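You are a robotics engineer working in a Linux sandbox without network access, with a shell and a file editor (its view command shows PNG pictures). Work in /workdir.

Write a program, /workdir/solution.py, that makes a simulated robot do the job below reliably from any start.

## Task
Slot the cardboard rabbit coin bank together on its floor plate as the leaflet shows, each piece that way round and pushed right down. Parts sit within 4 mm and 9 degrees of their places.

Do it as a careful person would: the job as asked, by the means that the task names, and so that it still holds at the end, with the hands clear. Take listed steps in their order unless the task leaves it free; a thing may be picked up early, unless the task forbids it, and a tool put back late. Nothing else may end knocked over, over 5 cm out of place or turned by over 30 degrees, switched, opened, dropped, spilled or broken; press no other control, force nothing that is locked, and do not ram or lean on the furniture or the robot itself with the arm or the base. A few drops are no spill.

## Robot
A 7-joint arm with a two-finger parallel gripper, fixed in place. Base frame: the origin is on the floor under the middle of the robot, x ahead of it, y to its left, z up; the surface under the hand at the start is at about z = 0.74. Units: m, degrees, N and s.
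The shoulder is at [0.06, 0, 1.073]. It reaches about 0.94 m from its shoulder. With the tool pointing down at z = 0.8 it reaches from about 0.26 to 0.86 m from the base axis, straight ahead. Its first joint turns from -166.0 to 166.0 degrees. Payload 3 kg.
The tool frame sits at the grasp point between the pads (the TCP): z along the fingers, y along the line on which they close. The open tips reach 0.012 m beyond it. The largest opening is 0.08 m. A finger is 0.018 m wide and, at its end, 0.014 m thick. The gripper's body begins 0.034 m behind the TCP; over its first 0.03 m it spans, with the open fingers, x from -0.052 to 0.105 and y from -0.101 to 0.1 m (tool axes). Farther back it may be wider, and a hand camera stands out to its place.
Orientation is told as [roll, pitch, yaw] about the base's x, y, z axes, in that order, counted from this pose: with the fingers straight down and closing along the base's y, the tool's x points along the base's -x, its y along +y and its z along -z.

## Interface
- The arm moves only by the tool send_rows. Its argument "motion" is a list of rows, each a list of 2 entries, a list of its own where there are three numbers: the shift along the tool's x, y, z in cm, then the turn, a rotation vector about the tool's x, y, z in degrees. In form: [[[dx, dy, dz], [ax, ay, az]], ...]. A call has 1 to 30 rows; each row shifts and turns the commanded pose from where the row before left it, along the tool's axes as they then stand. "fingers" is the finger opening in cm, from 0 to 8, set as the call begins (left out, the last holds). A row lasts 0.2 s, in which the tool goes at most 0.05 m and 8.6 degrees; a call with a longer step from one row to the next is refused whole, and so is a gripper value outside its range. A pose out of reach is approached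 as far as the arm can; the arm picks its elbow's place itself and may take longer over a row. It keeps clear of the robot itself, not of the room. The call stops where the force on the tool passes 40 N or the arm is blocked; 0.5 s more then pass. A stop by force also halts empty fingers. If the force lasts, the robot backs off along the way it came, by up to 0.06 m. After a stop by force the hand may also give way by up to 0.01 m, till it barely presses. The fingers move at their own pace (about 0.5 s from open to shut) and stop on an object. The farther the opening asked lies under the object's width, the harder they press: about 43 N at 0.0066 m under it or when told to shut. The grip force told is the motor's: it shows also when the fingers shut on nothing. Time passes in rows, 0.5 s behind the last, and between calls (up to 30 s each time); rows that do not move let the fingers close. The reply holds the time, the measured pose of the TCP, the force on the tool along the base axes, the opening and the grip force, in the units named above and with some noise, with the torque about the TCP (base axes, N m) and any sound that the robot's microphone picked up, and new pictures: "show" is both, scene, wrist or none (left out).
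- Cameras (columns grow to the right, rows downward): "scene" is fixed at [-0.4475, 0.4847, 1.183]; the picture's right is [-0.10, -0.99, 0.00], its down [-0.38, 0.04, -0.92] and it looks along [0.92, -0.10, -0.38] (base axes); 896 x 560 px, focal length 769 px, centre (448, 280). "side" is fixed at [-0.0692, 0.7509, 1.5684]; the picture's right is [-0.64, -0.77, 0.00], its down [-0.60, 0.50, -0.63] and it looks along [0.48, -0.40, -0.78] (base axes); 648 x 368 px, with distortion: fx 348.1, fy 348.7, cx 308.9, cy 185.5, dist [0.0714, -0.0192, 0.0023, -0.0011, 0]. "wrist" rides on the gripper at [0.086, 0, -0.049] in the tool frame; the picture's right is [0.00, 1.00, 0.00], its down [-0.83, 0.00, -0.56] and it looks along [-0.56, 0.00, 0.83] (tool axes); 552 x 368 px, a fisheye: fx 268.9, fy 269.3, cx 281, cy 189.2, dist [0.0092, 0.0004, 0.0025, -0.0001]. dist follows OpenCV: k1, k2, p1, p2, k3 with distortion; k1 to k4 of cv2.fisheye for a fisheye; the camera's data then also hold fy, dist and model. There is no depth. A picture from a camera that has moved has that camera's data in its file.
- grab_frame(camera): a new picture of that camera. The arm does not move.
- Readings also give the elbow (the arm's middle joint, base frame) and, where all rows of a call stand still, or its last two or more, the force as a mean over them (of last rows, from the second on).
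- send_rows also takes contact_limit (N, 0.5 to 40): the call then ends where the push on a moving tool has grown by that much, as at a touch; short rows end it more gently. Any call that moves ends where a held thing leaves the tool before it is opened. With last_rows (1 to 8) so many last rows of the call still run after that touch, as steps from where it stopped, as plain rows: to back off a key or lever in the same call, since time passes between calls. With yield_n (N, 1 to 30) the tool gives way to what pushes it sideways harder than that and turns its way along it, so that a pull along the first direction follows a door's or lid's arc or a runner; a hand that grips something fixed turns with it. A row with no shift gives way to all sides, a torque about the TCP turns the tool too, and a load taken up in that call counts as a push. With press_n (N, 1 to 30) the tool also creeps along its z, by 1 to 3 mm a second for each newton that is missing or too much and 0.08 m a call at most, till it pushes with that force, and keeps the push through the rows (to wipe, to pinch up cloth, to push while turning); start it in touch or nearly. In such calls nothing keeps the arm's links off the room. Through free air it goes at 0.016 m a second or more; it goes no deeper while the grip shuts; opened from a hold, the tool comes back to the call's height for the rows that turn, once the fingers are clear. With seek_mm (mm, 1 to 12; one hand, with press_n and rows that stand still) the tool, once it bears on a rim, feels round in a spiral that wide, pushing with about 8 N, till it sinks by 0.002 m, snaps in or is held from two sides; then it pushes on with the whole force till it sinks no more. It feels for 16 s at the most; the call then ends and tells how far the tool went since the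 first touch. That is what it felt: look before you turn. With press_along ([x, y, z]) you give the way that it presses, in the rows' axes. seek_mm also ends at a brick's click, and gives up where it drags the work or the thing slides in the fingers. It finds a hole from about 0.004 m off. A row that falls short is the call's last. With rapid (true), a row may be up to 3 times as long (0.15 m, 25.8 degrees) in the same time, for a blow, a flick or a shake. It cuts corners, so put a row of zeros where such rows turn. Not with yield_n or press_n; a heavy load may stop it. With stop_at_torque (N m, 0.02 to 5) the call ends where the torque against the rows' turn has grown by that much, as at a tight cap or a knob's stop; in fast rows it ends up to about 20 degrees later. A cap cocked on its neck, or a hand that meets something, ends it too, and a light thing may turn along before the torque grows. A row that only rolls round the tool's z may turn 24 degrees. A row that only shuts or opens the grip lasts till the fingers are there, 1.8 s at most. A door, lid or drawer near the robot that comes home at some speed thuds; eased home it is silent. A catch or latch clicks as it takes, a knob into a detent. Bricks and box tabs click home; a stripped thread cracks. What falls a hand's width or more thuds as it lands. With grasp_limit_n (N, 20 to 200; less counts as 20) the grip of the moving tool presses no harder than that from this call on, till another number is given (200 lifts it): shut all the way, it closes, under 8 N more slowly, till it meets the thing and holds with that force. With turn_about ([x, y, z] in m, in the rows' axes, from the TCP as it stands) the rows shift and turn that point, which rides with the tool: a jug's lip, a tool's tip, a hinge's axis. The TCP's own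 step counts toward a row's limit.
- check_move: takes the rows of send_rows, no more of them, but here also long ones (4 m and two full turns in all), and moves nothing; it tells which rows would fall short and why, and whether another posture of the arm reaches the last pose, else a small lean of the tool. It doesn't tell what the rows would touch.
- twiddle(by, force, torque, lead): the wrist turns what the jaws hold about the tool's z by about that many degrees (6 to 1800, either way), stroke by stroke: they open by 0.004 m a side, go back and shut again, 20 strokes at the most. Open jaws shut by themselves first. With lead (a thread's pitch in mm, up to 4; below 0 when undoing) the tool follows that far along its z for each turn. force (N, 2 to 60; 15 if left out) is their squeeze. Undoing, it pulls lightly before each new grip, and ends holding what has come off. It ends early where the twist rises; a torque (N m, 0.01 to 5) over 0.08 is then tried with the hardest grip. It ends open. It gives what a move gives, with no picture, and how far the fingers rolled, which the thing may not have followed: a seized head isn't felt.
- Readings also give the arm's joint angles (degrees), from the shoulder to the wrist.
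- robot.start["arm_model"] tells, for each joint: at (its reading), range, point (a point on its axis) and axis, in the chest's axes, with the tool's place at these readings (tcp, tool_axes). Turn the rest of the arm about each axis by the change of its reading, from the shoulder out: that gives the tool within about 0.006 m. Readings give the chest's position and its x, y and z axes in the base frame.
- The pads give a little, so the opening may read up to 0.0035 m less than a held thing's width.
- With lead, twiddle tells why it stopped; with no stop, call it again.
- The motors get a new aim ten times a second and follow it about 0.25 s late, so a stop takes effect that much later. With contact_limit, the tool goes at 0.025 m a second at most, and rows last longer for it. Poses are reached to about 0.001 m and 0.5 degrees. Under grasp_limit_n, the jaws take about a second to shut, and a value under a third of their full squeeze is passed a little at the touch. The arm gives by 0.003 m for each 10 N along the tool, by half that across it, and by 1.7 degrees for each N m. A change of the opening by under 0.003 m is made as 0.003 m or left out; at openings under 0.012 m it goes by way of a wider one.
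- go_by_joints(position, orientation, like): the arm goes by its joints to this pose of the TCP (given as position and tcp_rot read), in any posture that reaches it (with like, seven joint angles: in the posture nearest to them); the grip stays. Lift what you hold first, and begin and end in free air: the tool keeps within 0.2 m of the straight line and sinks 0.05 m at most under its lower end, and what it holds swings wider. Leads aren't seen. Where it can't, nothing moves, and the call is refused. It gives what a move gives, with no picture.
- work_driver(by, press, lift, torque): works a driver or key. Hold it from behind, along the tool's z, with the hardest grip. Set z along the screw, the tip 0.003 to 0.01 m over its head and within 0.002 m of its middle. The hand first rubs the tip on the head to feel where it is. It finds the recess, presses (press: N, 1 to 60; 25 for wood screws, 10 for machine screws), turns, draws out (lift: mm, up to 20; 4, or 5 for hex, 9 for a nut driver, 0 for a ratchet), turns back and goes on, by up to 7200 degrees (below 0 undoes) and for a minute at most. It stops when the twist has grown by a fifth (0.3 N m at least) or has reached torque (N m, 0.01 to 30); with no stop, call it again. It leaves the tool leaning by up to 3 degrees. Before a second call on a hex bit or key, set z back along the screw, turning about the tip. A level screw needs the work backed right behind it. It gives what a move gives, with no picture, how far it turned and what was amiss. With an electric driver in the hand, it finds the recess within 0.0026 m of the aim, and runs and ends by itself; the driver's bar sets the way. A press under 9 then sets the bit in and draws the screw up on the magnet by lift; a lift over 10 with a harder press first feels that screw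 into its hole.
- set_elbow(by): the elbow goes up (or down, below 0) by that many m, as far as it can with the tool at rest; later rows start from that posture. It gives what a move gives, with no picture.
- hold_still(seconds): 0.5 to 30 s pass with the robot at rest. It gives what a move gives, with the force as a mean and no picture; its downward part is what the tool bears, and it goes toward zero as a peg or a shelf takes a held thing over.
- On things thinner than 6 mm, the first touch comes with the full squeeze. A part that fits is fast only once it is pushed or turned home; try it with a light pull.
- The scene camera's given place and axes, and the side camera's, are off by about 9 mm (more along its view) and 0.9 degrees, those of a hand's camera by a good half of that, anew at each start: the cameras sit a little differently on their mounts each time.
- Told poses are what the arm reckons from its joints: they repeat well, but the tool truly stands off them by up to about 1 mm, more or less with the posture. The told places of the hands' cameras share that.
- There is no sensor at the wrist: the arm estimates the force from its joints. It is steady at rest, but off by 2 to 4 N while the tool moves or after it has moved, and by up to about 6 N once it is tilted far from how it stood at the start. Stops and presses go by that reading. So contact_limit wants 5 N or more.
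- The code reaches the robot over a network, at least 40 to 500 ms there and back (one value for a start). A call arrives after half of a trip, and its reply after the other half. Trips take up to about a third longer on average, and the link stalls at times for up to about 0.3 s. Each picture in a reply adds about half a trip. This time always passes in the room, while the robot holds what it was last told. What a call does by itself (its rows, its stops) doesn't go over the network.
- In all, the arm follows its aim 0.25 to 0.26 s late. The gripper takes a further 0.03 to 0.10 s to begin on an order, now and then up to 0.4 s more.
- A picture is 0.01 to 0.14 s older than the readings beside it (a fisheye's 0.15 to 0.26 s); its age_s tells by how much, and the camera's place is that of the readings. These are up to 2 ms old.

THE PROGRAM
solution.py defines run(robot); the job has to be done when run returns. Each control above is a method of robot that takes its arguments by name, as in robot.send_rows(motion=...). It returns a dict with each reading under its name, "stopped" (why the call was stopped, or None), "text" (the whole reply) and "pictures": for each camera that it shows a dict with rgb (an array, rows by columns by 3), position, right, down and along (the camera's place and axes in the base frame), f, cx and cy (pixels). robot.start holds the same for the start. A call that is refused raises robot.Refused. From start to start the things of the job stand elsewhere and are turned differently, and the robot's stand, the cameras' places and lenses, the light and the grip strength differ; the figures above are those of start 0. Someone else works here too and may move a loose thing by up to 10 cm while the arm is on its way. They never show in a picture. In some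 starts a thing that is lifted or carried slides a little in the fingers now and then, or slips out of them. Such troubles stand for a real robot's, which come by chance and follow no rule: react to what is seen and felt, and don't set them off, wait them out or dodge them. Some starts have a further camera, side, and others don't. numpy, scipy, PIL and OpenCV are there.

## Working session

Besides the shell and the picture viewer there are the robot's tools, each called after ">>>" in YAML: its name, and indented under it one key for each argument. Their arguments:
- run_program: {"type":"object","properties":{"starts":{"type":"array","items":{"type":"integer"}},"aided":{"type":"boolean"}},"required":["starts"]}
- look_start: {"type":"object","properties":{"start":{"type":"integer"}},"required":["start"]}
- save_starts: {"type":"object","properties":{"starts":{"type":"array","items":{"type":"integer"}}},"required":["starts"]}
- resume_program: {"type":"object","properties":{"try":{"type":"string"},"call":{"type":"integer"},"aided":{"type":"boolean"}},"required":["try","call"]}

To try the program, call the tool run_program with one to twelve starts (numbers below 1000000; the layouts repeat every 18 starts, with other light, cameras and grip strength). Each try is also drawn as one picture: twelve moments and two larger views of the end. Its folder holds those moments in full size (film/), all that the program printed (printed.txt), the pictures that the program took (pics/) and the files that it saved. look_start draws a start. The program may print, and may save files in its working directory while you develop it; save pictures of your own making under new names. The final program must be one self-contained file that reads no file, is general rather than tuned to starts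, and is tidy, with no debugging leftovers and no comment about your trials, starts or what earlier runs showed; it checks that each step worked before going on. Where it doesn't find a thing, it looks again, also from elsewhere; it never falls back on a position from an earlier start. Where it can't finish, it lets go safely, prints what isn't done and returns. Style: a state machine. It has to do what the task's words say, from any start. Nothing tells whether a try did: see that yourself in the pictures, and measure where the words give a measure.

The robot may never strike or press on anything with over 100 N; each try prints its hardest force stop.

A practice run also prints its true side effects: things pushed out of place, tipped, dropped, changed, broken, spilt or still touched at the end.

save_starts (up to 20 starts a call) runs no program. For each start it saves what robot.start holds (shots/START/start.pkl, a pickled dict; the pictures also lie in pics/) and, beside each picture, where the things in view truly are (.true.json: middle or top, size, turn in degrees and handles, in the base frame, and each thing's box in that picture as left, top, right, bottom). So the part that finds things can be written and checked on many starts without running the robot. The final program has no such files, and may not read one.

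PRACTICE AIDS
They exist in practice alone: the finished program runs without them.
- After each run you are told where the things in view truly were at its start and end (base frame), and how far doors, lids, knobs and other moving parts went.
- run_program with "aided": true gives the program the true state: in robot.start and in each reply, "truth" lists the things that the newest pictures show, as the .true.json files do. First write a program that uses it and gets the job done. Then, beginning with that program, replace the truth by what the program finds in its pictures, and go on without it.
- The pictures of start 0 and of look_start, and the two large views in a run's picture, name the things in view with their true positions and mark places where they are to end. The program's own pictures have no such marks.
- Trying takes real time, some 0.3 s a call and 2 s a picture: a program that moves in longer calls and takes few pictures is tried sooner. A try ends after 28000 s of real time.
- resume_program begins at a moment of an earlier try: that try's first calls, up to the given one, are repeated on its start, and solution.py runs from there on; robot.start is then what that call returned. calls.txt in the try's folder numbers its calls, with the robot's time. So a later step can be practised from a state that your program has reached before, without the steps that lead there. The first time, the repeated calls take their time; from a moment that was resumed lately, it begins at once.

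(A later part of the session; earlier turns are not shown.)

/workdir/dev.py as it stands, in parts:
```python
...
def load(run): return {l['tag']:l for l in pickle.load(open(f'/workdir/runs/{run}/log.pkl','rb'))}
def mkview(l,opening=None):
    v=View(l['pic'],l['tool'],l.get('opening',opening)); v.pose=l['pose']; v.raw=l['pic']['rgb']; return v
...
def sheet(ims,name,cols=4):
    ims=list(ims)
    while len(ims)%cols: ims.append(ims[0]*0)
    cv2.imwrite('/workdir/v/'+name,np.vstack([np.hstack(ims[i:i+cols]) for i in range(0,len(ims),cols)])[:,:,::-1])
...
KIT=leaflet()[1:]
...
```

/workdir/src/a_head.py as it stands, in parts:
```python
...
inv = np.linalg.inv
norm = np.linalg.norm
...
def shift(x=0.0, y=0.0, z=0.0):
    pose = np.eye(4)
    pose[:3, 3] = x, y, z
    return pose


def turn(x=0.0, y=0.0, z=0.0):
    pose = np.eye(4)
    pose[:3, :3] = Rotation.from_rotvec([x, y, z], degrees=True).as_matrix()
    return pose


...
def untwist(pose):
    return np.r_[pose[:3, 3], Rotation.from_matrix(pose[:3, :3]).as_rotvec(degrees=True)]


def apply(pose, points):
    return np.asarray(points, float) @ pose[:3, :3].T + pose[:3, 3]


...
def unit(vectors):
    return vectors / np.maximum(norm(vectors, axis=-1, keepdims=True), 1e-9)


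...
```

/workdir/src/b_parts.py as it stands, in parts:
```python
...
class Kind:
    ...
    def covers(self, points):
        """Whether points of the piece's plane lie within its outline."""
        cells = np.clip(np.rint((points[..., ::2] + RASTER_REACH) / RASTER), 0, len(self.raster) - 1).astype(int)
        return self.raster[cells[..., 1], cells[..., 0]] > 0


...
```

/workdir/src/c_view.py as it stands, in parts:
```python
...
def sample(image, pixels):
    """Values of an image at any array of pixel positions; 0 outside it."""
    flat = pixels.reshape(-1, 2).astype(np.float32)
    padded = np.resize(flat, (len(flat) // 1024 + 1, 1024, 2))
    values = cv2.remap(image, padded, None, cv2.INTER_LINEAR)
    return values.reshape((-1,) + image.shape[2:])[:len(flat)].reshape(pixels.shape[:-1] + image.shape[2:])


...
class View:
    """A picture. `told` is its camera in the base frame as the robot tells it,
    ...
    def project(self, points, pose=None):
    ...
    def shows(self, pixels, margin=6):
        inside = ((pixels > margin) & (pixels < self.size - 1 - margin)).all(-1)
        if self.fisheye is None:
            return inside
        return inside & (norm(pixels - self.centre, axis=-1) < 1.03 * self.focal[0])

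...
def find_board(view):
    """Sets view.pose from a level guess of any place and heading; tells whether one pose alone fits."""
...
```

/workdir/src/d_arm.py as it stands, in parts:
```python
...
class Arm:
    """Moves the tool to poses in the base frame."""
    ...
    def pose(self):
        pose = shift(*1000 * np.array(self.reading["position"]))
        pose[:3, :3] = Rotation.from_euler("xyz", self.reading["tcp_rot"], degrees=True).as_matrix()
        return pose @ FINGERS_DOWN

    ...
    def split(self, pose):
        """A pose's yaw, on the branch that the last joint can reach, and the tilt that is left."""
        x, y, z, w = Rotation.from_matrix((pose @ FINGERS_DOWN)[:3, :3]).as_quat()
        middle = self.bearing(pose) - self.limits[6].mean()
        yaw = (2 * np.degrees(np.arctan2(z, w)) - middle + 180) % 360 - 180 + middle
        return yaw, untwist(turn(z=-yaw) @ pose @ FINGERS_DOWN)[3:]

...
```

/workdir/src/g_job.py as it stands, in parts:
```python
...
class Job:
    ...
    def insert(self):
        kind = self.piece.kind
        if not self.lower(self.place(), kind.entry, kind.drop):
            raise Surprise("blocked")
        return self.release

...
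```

View /workdir/v/a.png

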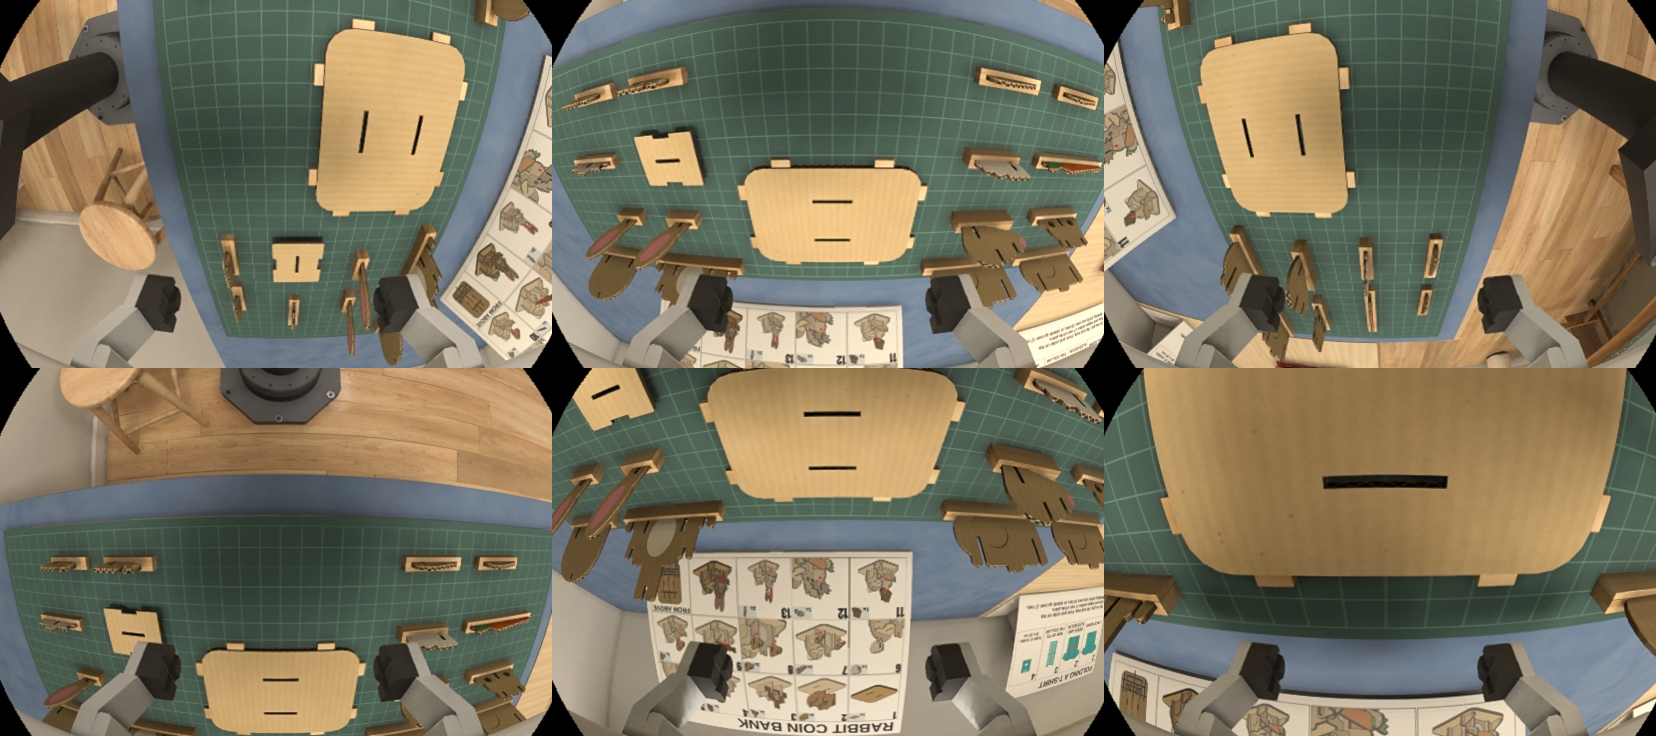

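```bash
cd /workdir && python - <<'E'
from dev import *
L=load('009_start9')
ims=[]
for i in (0,2,3,5,6,8,10,11,12,14):
    g=[k for k in L if k.startswith(f'{i} grasp')][-1]; c=f'{i} carry0'
    for k in (g,c):
        im=L[k]['pic']['rgb']; cx=int(L[k]['pic']['cx'])
        im=cv2.resize(im[:, cx-20:cx+20],None,fx=2.2,fy=2.5,interpolation=cv2.INTER_CUBIC); im=(255*(im/255.)**0.7).astype(np.uint8)
        cv2.putText(im,KIT[i].kind.name[:6],(2,14),0,0.5,(255,255,0),1); ims.append(im)
sheet(ims,'a.png',20)
E
```

```text
(no output)
```

View /workdir/v/a.png

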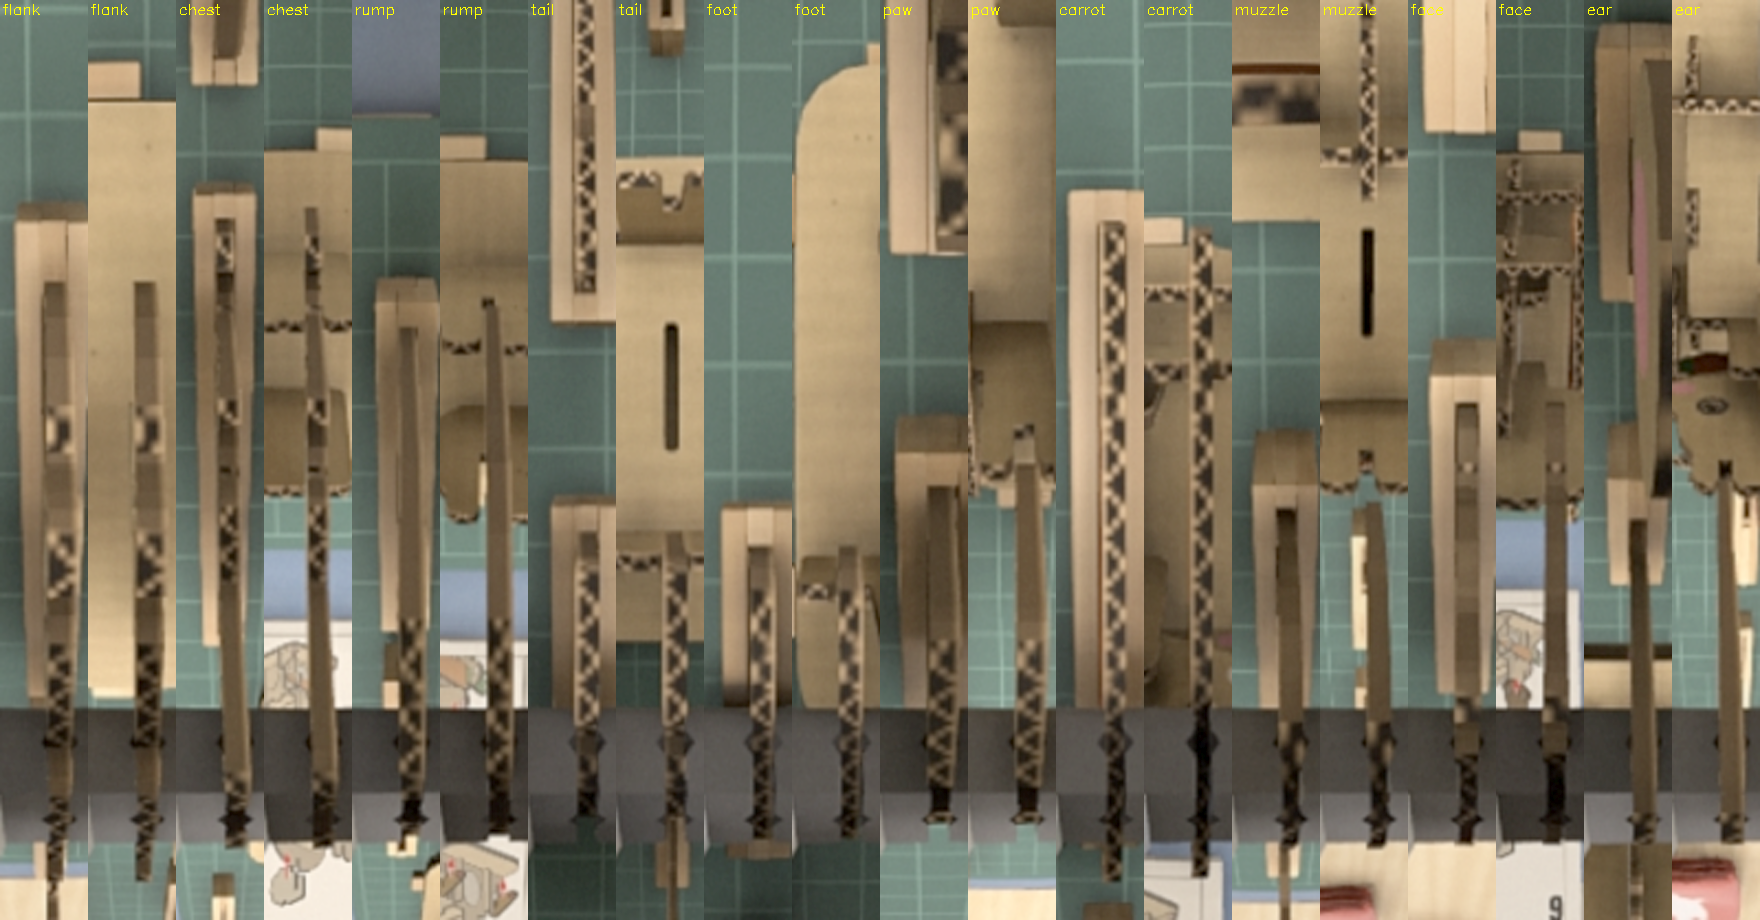

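```bash
cd /workdir && cat > t_scene.py <<'E'
from dev import *
import sys
ims=[]
for n in map(int,sys.argv[1:]):
    S=pickle.load(open(f'shots/{n}/start.pkl','rb'))
    class R: start=S
    a=Arm(R); w=View(S['pictures']['wrist'],a.pose,80); w.pose=shift(z=-747)@w.told; ok=find_board(w); B=w.told@inv(w.pose)
    p=S['pictures']['scene']; v=View(p); v.pose=inv(B)@v.told; P=v.pose
    v.note=v.margin=None
    ok2=find_board(v)
    print(n,ok,round(w.margin),ok2,v.margin,v.note,'f',round(p['f']),p.get('model'),p['rgb'].shape,'cam',v.pose[:3,3].round(),'d',untwist(inv(P)@v.pose).round(1),list(S['pictures']))
    ims.append(cv2.resize(p['rgb'],(448,280),interpolation=cv2.INTER_AREA))
sheet(ims,'a.png',4)
E
python t_scene.py 0 1 2 3 4 5 6 7 8 9 10 11 12 13 14 15 16 17
```

```text
0 True 269 False None None f 769 None (560, 896, 3) cam [-657. -558.  433.] d [ 0.  0.  0.  0.  0. -0.] ['scene', 'wrist', 'side']
1 True 268 False None None f 769 None (560, 896, 3) cam [-887. -808.  605.] d [ 0. -0.  0. -0. -0.  0.] ['scene', 'wrist', 'side']
2 True 918 False None None f 769 None (560, 896, 3) cam [-847. -248.  330.] d [-0.  0.  0. -0.  0.  0.] ['scene', 'wrist', 'side']
3 True 717 False None None f 769 None (560, 896, 3) cam [ 619. -607.  450.] d [ 0. -0.  0. -0. -0. -0.] ['scene', 'wrist', 'side']
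4 True 291 False None None f 742 None (560, 896, 3) cam [-607. -581.  517.] d [-0.  0. -0.  0.  0. -0.] ['scene', 'wrist', 'side']
5 True 424 False None None f 766 None (560, 896, 3) cam [-673. -525.  464.] d [ 0. -0.  0.  0. -0. -0.] ['scene', 'wrist', 'side']
6 True 263 False None None f 769 None (560, 896, 3) cam [-788. -426.  371.] d [-0.  0. -0.  0.  0. -0.] ['scene', 'wrist', 'side']
7 True 409 False None None f 748 None (560, 896, 3) cam [-577. -672.  443.] d [ 0. -0.  0.  0. -0. -0.] ['scene', 'wrist', 'side']
8 True 341 False None None f 749 None (560, 896, 3) cam [-735. -446.  464.] d [-0. -0.  0. -0.  0. -0.] ['scene', 'wrist', 'side']
9 True 344 False None None f 769 None (560, 896, 3) cam [-749. -470.  414.] d [ 0. -0.  0. -0. -0.  0.] ['scene', 'wrist', 'side']
10 True 424 False None None f 764 None (560, 896, 3) cam [-661. -611.  319.] d [-0.  0.  0. -0.  0.  0.] ['scene', 'wrist', 'side']
11 True 274 False None None f 769 None (560, 896, 3) cam [-1185.  -138.   438.] d [ 0. -0.  0.  0.  0.  0.] ['scene', 'wrist', 'side']
12 True 812 False None None f 769 None (560, 896, 3) cam [-805. -254.  448.] d [ 0.  0.  0. -0. -0. -0.] ['scene', 'wrist', 'side']
13 True 332 False None None f 769 None (560, 896, 3) cam [-1032.  -567.   566.] d [-0.  0.  0. -0.  0.  0.] ['scene', 'wrist', 'side']
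14 True 875 False None None f 769 None (560, 896, 3) cam [-669. -585.  421.] d [ 0. -0.  0. -0. -0. -0.] ['scene', 'wrist', 'side']
15 True 267 False None None f 744 None (560, 896, 3) cam [ 546. -693.  376.] d [ 0.  0.  0.  0.  0. -0.] ['scene', 'wrist', 'side']
16 True 802 False None None f 769 None (560, 896, 3) cam [ 617. -557.  511.] d [ 0.  0. -0.  0. -0.  0.] ['scene', 'wrist', 'side']
17 True 413 False None None f 748 None (560, 896, 3) cam [-719. -519.  512.] d [ 0. -0.  0. -0.  0.  0.] ['scene', 'wrist', 'side']
```

View /workdir/v/a.png

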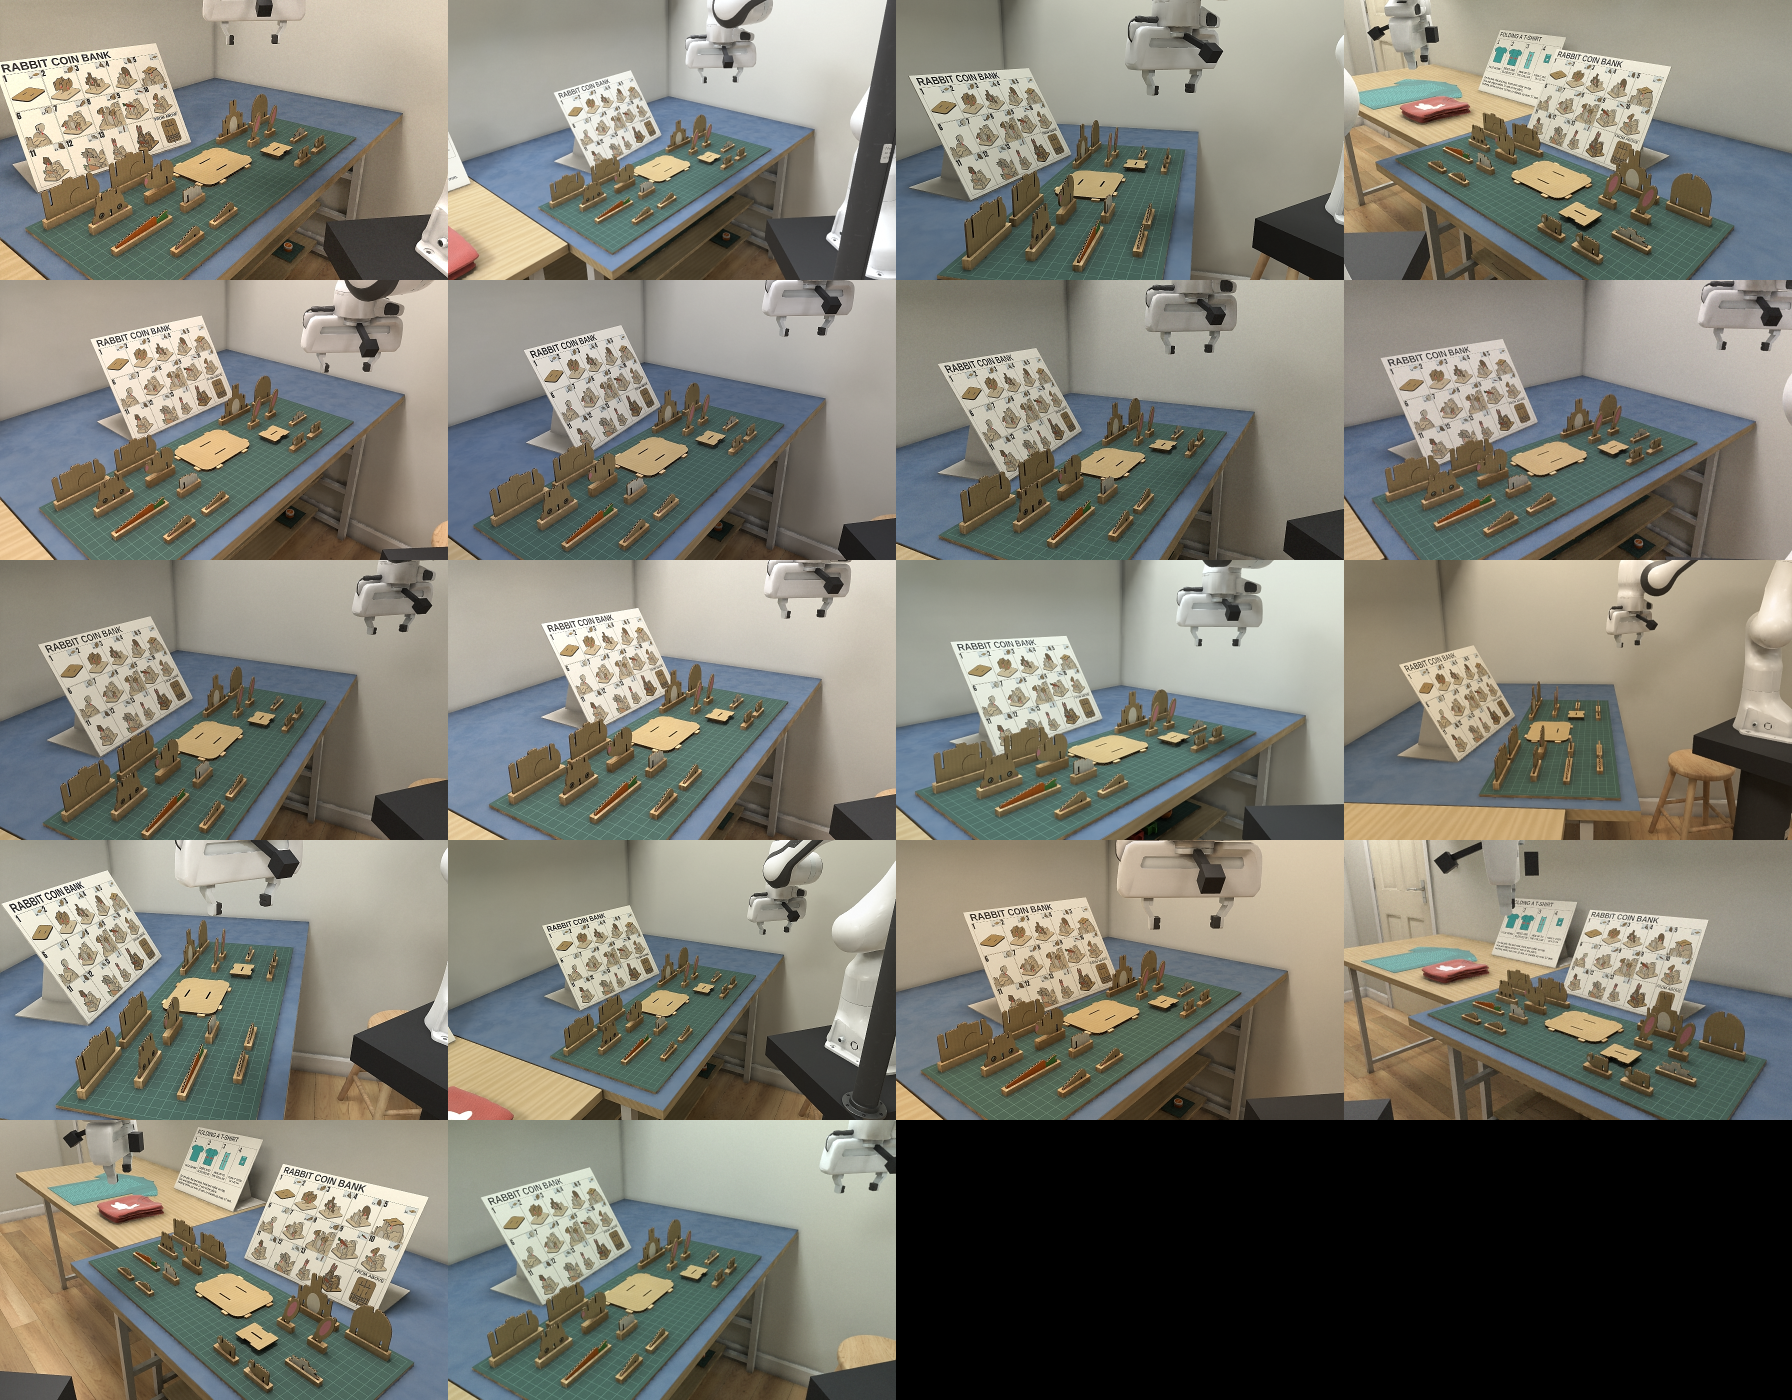

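```bash
cd /workdir && for s in 0 9 4 15; do grep -A9 "== grasp far foot" runs/009_start$s/log.txt | cut -c1-330; grep -A6 "== grasp near foot" runs/009_start$s/log.txt | grep "fingers': 0"| cut -c1-330; echo; done; python - <<'E'
from dev import *
ims=[]
for r in ('009_start0','009_start9'):
    L=load(r)
    for k in ('6 inspect0','6 grasp0','6 grasp1'): ims.append(L[k]['pic']['rgb'])
sheet(ims,'a.png',3)
E
```

```text
== grasp far foot
   call 17 {'show': 'wrist'} t 239.8 F [0.6, 0.1, 0.8] w 0.0154 0.0 j [39.3, 27.9, 40.6, 133.7, -52.2, 58.0, -14.1]  ['mean force: [0.78, 0.17, 0.55]']
   pic 6 grasp0 off aim [ 0.4  0.6 -0.8  0.1 -0.2 -0.1]
   call 5 {'contact_limit': 10} t 241.6 F [0.1, 0.0, 3.0] w 0.0154 0.0 j [41.2, 31.9, 38.2, 132.4, -55.6, 57.1, -11.3]  
   call 1 {'fingers': 0, 'grasp_limit_n': 200} t 242.5 F [-2.1, 0.9, 2.2] w 0.0052 0.1 j [41.2, 31.8, 38.2, 132.4, -55.5, 57.2, -11.4] STOP stopped in row 1: the force on the tool passed its limit at 40 N (the readings are from after the stop); the commanded pose is now the measured one ['mean force: [0.34, 0.17, 8.12]', 'stops 
   call 1 {'fingers': 0} t 243.4 F [0.2, 1.5, 2.3] w 0.0029 42.6 j [41.1, 31.9, 38.2, 132.4, -55.5, 57.2, -11.4]  ['mean force: [-0.11, 1.37, 2.32]', 'stops so far: 1, the hardest at 40 N']
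   call 3 {'show': 'wrist'} t 244.7 F [0.4, 2.0, 2.3] w 0.0029 42.8 j [41.2, 31.8, 38.2, 132.4, -55.5, 57.2, -11.3]  ['mean force: [0.42, 1.81, 2.3]', 'stops so far: 1, the hardest at 40 N']
   pic 6 grasp1 off aim [-0.1 -0.1  0.4  0.   0.  -0. ]
== carry far foot
   call 20 {'show': 'wrist'} t 249.5 F [1.4, 1.2, 0.4] w 0.0029 43.0 j [34.1, 40.4, 31.0, 105.4, -56.3, 63.6, -37.2]  ['mean force: [1.33, 1.15, 0.31]', 'stops so far: 1, the hardest at 40 N']
   call 1 {'fingers': 0, 'grasp_limit_n': 200} t 274.1 F [1.6, -0.1, 1.6] w 0.0029 43.4 j [52.2, 40.6, 39.1, 118.6, -51.5, 65.5, -8.7]  ['mean force: [1.56, -0.14, 1.53]', 'stops so far: 1, the hardest at 40 N']

== grasp far foot
   call 17 {'show': 'wrist'} t 323.3 F [3.4, 0.2, 0.4] w 0.0154 0.1 j [34.9, 33.7, 35.9, 122.5, -55.8, 59.6, -24.3]  ['mean force: [3.13, 0.57, -0.09]']
   pic 6 grasp0 off aim [ 0.1  1.3 -0.2 -0.1 -0.4 -0.1]
   call 6 {'contact_limit': 10} t 325.2 F [2.3, -0.8, 1.7] w 0.0154 0.1 j [36.4, 37.1, 33.9, 121.2, -58.3, 58.6, -22.3]  
   call 1 {'fingers': 0, 'grasp_limit_n': 200} t 326.1 F [1.6, -1.1, 0.2] w 0.0038 4.6 j [36.5, 36.9, 33.9, 121.2, -58.4, 58.6, -22.0] STOP stopped in row 1: the force on the tool passed its limit at 40 N (the readings are from after the stop); the commanded pose is now the measured one ['mean force: [2.21, -0.81, 6.15]', 'stops
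   call 1 {'fingers': 0} t 331.8 F [1.4, -1.4, 0.3] w 0.0038 5.1 j [36.5, 36.9, 34.0, 121.2, -58.4, 58.6, -22.1]  ['mean force: [1.34, -1.31, 0.2]', 'stops so far: 1, the hardest at 40 N']
   call 3 {'show': 'wrist'} t 333.0 F [1.1, -1.4, 0.3] w 0.0038 4.9 j [36.5, 36.9, 34.0, 121.2, -58.4, 58.6, -22.1]  ['mean force: [1.34, -1.3, 0.21]', 'stops so far: 1, the hardest at 40 N']
   pic 6 grasp1 off aim [ 0.  -0.1 -0.3  0.   0.  -0. ]
== carry far foot
   call 20 {'show': 'wrist'} t 337.8 F [1.0, 0.6, 2.0] w 0.0038 4.4 j [34.7, 52.7, 28.6, 82.5, -57.1, 69.1, -49.3]  ['mean force: [1.03, 0.7, 2.1]', 'stops so far: 1, the hardest at 40 N']
   call 1 {'fingers': 0, 'grasp_limit_n': 200} t 362.1 F [1.8, 0.8, 2.5] w 0.0029 36.9 j [47.3, 44.3, 35.2, 109.2, -54.4, 67.0, -19.1]  ['mean force: [1.56, 0.8, 2.3]', 'stops so far: 1, the hardest at 40 N']

== grasp far foot
   call 17 {'show': 'wrist'} t 308.1 F [-2.8, -1.3, 1.5] w 0.0155 0.0 j [60.6, 31.9, 14.5, 117.5, -41.1, 55.7, -30.5]  ['mean force: [-2.39, -0.7, 1.6]']
   pic 6 grasp0 off aim [ 0.2  1.2 -0.3 -0.  -0.1 -0.4]
   call 3 {'show': 'wrist'} t 309.6 F [-2.8, -1.3, 1.5] w 0.0155 0.0 j [60.6, 31.9, 14.5, 117.5, -41.1, 55.7, -30.5]  ['mean force: [-2.8, -1.31, 1.52]']
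   pic 6 grasp1 off aim [ 0.3  1.2 -0.3 -0.  -0.1 -0.4]
   call 5 {'contact_limit': 10} t 311.6 F [-3.3, -0.1, 1.4] w 0.0155 0.1 j [62.9, 35.2, 12.0, 115.9, -41.9, 54.0, -29.1]  
   call 1 {'fingers': 0, 'grasp_limit_n': 200} t 312.8 F [-3.3, -0.1, 1.7] w 0.0031 32.9 j [62.9, 35.2, 12.0, 115.9, -41.9, 54.0, -29.1]  ['mean force: [-3.27, -0.04, 1.6]']
   call 3 {'show': 'wrist'} t 314.1 F [-3.3, 0.0, 1.8] w 0.0031 33.1 j [62.9, 35.2, 12.0, 115.9, -41.9, 54.0, -29.1]  ['mean force: [-3.26, -0.03, 1.72]']
   pic 6 grasp2 off aim [ 0.7  1.5 -0.2 -0.1 -0.1 -0.4]
== carry far foot
   call 1 {'fingers': 0, 'grasp_limit_n': 200} t 349.7 F [-1.8, 1.5, 2.8] w 0.0031 32.6 j [68.3, 42.9, 16.6, 102.1, -38.9, 63.3, -26.1]  ['mean force: [-1.84, 1.43, 2.6]']

== grasp far foot
   call 17 {'show': 'wrist'} t 433.6 F [-1.2, 2.5, 0.6] w 0.0154 0.1 j [74.8, 28.0, -5.4, 123.9, -34.3, 46.8, -37.7]  ['mean force: [-0.99, 2.59, -0.01]']
   pic 6 grasp0 off aim [ 0.9  1.7  0.8 -0.  -0.1 -0.3]
   call 5 {'contact_limit': 10} t 435.5 F [-1.0, 1.0, 0.8] w 0.0154 0.1 j [74.8, 31.6, -5.5, 122.7, -35.2, 44.7, -36.2]  
   call 1 {'fingers': 0, 'grasp_limit_n': 200} t 436.7 F [-0.8, 1.8, 0.2] w 0.0032 34.4 j [74.8, 31.5, -5.5, 122.7, -35.2, 44.7, -36.2]  ['mean force: [-0.84, 1.57, 0.46]']
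   call 3 {'show': 'wrist'} t 438.0 F [-0.8, 1.7, 0.3] w 0.0032 34.0 j [74.8, 31.5, -5.5, 122.8, -35.2, 44.7, -36.2]  ['mean force: [-0.86, 1.69, 0.28]']
   pic 6 grasp1 off aim [ 0.8  1.5  0.5  0.2 -0.  -0.3]
== carry far foot
   call 20 {'show': 'wrist'} t 442.9 F [-1.0, 2.4, 0.3] w 0.0032 33.7 j [61.0, 49.2, -7.4, 83.8, -28.5, 56.7, -61.8]  ['mean force: [-0.87, 2.44, -0.2]']
   pic 6 carry0 off aim [-0.6  1.4  1.2  0.  -0.3 -0.4]
   call 1 {'fingers': 0, 'grasp_limit_n': 200} t 468.1 F [1.3, 2.9, 0.3] w 0.0032 34.1 j [80.9, 37.4, -1.8, 111.1, -29.6, 53.3, -33.5]  ['mean force: [0.96, 2.62, 0.12]']
```

View /workdir/v/a.png

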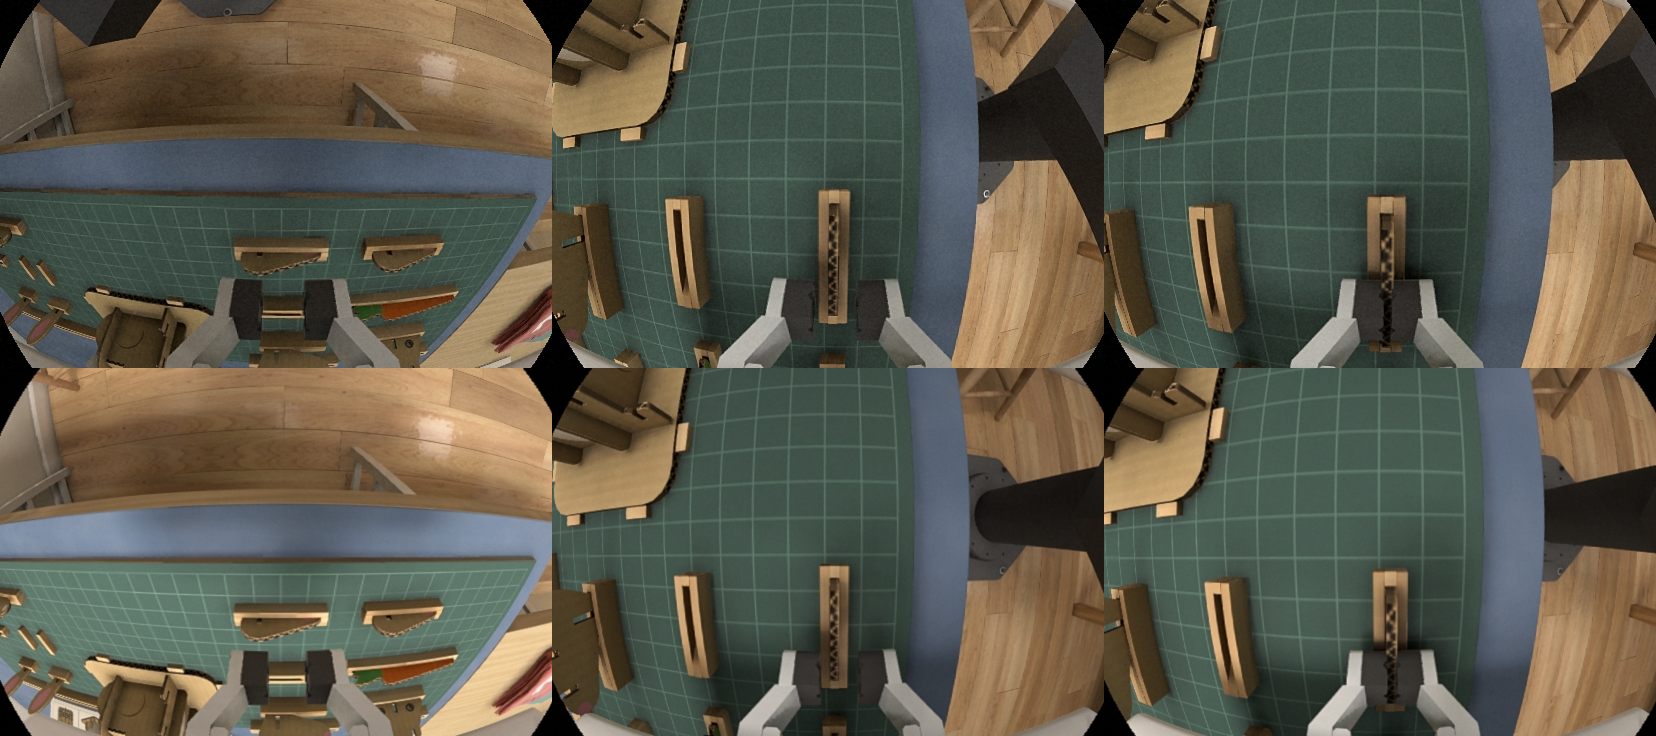

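```bash
cd /workdir && cat > t_strip.py <<'E'
from dev import *
import sys,time
def wall_points(view,kind,pose):
    """dense points on the edge wall seen from the camera, ordered along the rim"""
    pts=[];nrm=[]
    for a,b in zip(kind.corners,np.roll(kind.corners,-1,0)):
        n=max(round(norm(b-a)/0.4),1); t=unit(b-a)
        pts+=[a+(b-a)*(k+.5)/n for k in range(n)]; nrm+=[t]*n
    pts=np.insert(pts,1,0,axis=1); out=np.cross((0,1,0),np.insert(nrm,1,0,axis=1))
    eye=apply(inv(pose),view.pose[:3,3]); ray=unit(eye-pts)
    keep=(ray*out).sum(1)>0.25
    if abs(eye[1])<20:
        steps=np.arange(1.5,130,1.0)[:,None,None]
        keep&=~kind.covers(pts+ray*steps).any(0)
    return pts[keep]
def run(r):
    L=pickle.load(open(f'runs/{r}/log.pkl','rb')); ref=None
    for l in L:
        i=int(l['tag'].split()[0]); st=l['tag'].split()[1]
        if i<0: continue
        k=KIT[i].kind
        if st.startswith('grasp') and l['opening']<k.span+2: ref=l
        if st.startswith('carry') and ref is not None and l['hold'] is not None:
            a,b=mkview(ref),mkview(l); cam=inv(l['tool'])@b.told@l['E']; a.pose=b.pose=cam; H=l['hold']
            P=wall_points(a,k,H)
            P=P[apply(ref['pose']@inv(cam)@H,P)[:,2]>12]
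            P=P[a.shows(a.project(apply(H,P)),15)]
            if len(P)<10: print(r,l['tag'],k.name,'few'); continue
            Q=apply(H,P[:,None]+np.array([[0,-1.2,0],[0,0,0],[0,1.2,0]]))
            def feat(v):
                g=cv2.GaussianBlur(v.grey,(0,0),0.8); return cv2.Sobel(g,cv2.CV_32F,0,1)/8
            fa,fb=feat(a),feat(b)
            sq=lambda x:np.tanh(x/0.08)
            A=sq(sample(fa,a.project(Q))).ravel(); A=A/norm(A)
            t=time.time(); d=np.arange(-8,8.1,0.5); D=np.stack(np.broadcast_arrays(d[:,None],0,d[None]),-1)
            ths=np.arange(-6,6.1,1.5)
            S=[]
            for th in ths:
                B=sq(sample(fb,b.project(apply(turn(y=th),Q)[None,None]+D[:,:,None,None]))).reshape(len(d),len(d),-1); S.append(B@A/(norm(B,axis=2)+1e-6))
            S=np.array(S); j=np.unravel_index(S.argmax(),S.shape); far=np.hypot(d[:,None]-d[j[1]],d[None]-d[j[2]])>2
            print(r[-7:],'%-10s %-9s'%(l['tag'],k.name),len(P),'zero %.2f'%S[4,16,16],'best %.2f'%S.max(),(ths[j[0]],d[j[1]],d[j[2]]),'next %.2f'%S[:,far].max(),'next0 %.2f'%S[4][far].max(),'t%.1f'%(time.time()-t))
for r in sys.argv[1:]: run(r)
E
python t_strip.py 009_start9 009_start4 009_start15 | sed 's/np.float64//g'
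```

```text
_start9 0 carry0   flank     294 zero 0.98 best 0.98 ((0.0), (0.0), (0.0)) next 0.82 next0 0.65 t1.2
_start9 1 carry0   flank     295 zero 0.97 best 0.97 ((0.0), (0.0), (0.0)) next 0.81 next0 0.67 t1.2
_start9 2 carry0   chest     389 zero 0.76 best 0.77 ((0.0), (0.5), (-0.5)) next 0.75 next0 0.58 t1.6
_start9 3 carry0   rump      297 zero 0.81 best 0.81 ((3.0), (3.5), (-1.5)) next 0.81 next0 0.81 t1.2
_start9 4 carry0   back      168 zero -0.05 best 0.45 ((-3.0), (-5.0), (-5.5)) next 0.44 next0 0.40 t0.7
_start9 4 carry1   back      168 zero 0.26 best 0.45 ((0.0), (8.0), (8.0)) next 0.43 next0 0.33 t0.7
_start9 5 carry0   tail      117 zero 0.96 best 0.96 ((0.0), (0.0), (0.0)) next 0.91 next0 0.86 t0.5
_start9 6 carry0   foot      165 zero 0.98 best 0.98 ((0.0), (0.0), (0.0)) next 0.96 next0 0.89 t0.7
_start9 7 carry0   foot      171 zero 0.91 best 0.91 ((0.0), (0.0), (0.0)) next 0.87 next0 0.82 t0.7
_start9 8 carry0   paw       156 zero 0.95 best 0.95 ((0.0), (0.0), (0.0)) next 0.94 next0 0.87 t0.6
_start9 9 carry0   paw       155 zero 0.96 best 0.96 ((0.0), (0.0), (0.0)) next 0.95 next0 0.86 t0.6
_start9 10 carry0  carrot    279 zero 0.24 best 0.81 ((-3.0), (0.0), (2.0)) next 0.67 next0 0.63 t1.2
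_start9 11 carry0  muzzle    196 zero 0.76 best 0.76 ((0.0), (0.0), (0.0)) next 0.72 next0 0.72 t0.8
_start9 12 carry0  face      228 zero 0.67 best 0.68 ((0.0), (1.0), (-0.5)) next 0.62 next0 0.62 t0.9
_start9 13 carry0  whiskers  206 zero 0.59 best 0.76 ((-6.0), (1.5), (-1.5)) next 0.76 next0 0.74 t0.9
_start9 14 carry0  ear       193 zero 0.54 best 0.58 ((-6.0), (-3.5), (0.5)) next 0.57 next0 0.54 t0.8
_start9 15 carry0  ear       192 zero 0.61 best 0.63 ((-1.5), (-0.5), (0.0)) next 0.63 next0 0.62 t0.8
_start4 0 carry0   flank     286 zero 0.91 best 0.91 ((0.0), (0.0), (0.0)) next 0.71 next0 0.60 t1.2
_start4 1 carry0   flank     172 zero 0.82 best 0.82 ((0.0), (0.0), (0.0)) next 0.59 next0 0.59 t0.7
_start4 2 carry0   chest     375 zero 0.57 best 0.57 ((0.0), (0.0), (0.0)) next 0.47 next0 0.30 t1.5
_start4 2 carry1   chest     375 zero 0.56 best 0.56 ((0.0), (0.0), (0.0)) next 0.46 next0 0.29 t1.6
_start4 3 carry0   rump      281 zero 0.57 best 0.66 ((-1.5), (-3.0), (1.5)) next 0.64 next0 0.57 t1.1
_start4 3 carry1   rump      282 zero 0.56 best 0.65 ((-1.5), (-3.0), (1.5)) next 0.62 next0 0.56 t1.2
_start4 4 carry0   back      168 zero -0.14 best 0.50 ((-6.0), (7.5), (8.0)) next 0.35 next0 0.23 t0.7
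_start4 4 carry1   back      168 zero -0.15 best 0.37 ((-6.0), (8.0), (8.0)) next 0.37 next0 0.25 t0.7
_start4 5 carry0   tail      117 zero 0.92 best 0.92 ((0.0), (0.0), (0.0)) next 0.87 next0 0.80 t0.5
_start4 6 carry0   foot      163 zero 0.77 best 0.77 ((0.0), (0.0), (0.0)) next 0.73 next0 0.67 t0.6
_start4 7 carry0   foot      163 zero 0.71 best 0.71 ((0.0), (0.0), (0.0)) next 0.68 next0 0.63 t0.6
_start4 8 carry0   paw       155 zero 0.85 best 0.85 ((0.0), (0.0), (0.0)) next 0.83 next0 0.76 t0.6
_start4 9 carry0   paw       155 zero 0.85 best 0.85 ((0.0), (0.0), (0.0)) next 0.85 next0 0.74 t0.6
_start4 10 carry0  carrot    262 zero 0.92 best 0.92 ((0.0), (0.0), (0.0)) next 0.63 next0 0.63 t1.1
_start4 10 carry1  carrot    262 zero 0.92 best 0.92 ((0.0), (0.0), (0.0)) next 0.65 next0 0.64 t1.1
_start4 11 carry0  muzzle    196 zero 0.62 best 0.65 ((0.0), (-2.0), (1.0)) next 0.62 next0 0.62 t0.8
_start4 12 carry0  face      228 zero 0.74 best 0.74 ((0.0), (0.0), (0.0)) next 0.62 next0 0.60 t0.9
_start4 12 carry1  face      228 zero 0.75 best 0.75 ((0.0), (0.0), (0.0)) next 0.63 next0 0.60 t0.9
_start4 13 carry0  whiskers  206 zero 0.24 best 0.88 ((0.0), (-5.5), (0.0)) next 0.87 next0 0.87 t0.8
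_start4 13 carry1  whiskers  206 zero 0.24 best 0.88 ((0.0), (-5.5), (0.0)) next 0.87 next0 0.87 t0.9
start15 0 carry0   flank     242 zero 0.98 best 0.98 ((0.0), (0.0), (0.0)) next 0.64 next0 0.50 t1.0
start15 1 carry0   flank     149 zero 0.94 best 0.94 ((0.0), (0.0), (0.0)) next 0.67 next0 0.59 t0.6
start15 2 carry0   chest     354 zero 0.80 best 0.80 ((0.0), (0.0), (0.0)) next 0.64 next0 0.44 t1.4
start15 3 carry0   rump      174 zero 0.94 best 0.94 ((0.0), (0.0), (0.0)) next 0.89 next0 0.87 t0.7
start15 4 carry0   back      168 zero 0.00 best 0.55 ((-6.0), (6.0), (8.0)) next 0.54 next0 0.51 t0.6
start15 4 carry1   back      168 zero -0.04 best 0.40 ((-6.0), (8.0), (7.5)) next 0.31 next0 0.28 t0.6
start15 4 carry2   back      168 zero 0.30 best 0.39 ((-6.0), (4.0), (2.5)) next 0.36 next0 0.36 t0.6
start15 5 carry0   tail      108 zero 0.98 best 0.98 ((0.0), (0.0), (0.0)) next 0.89 next0 0.77 t0.4
start15 6 carry0   foot      139 zero 0.97 best 0.97 ((0.0), (0.0), (0.0)) next 0.91 next0 0.82 t0.5
start15 7 carry0   foot      132 zero 0.98 best 0.98 ((0.0), (0.0), (0.0)) next 0.93 next0 0.85 t0.5
start15 8 carry0   paw       154 zero 0.97 best 0.97 ((0.0), (0.0), (0.0)) next 0.89 next0 0.86 t0.6
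```

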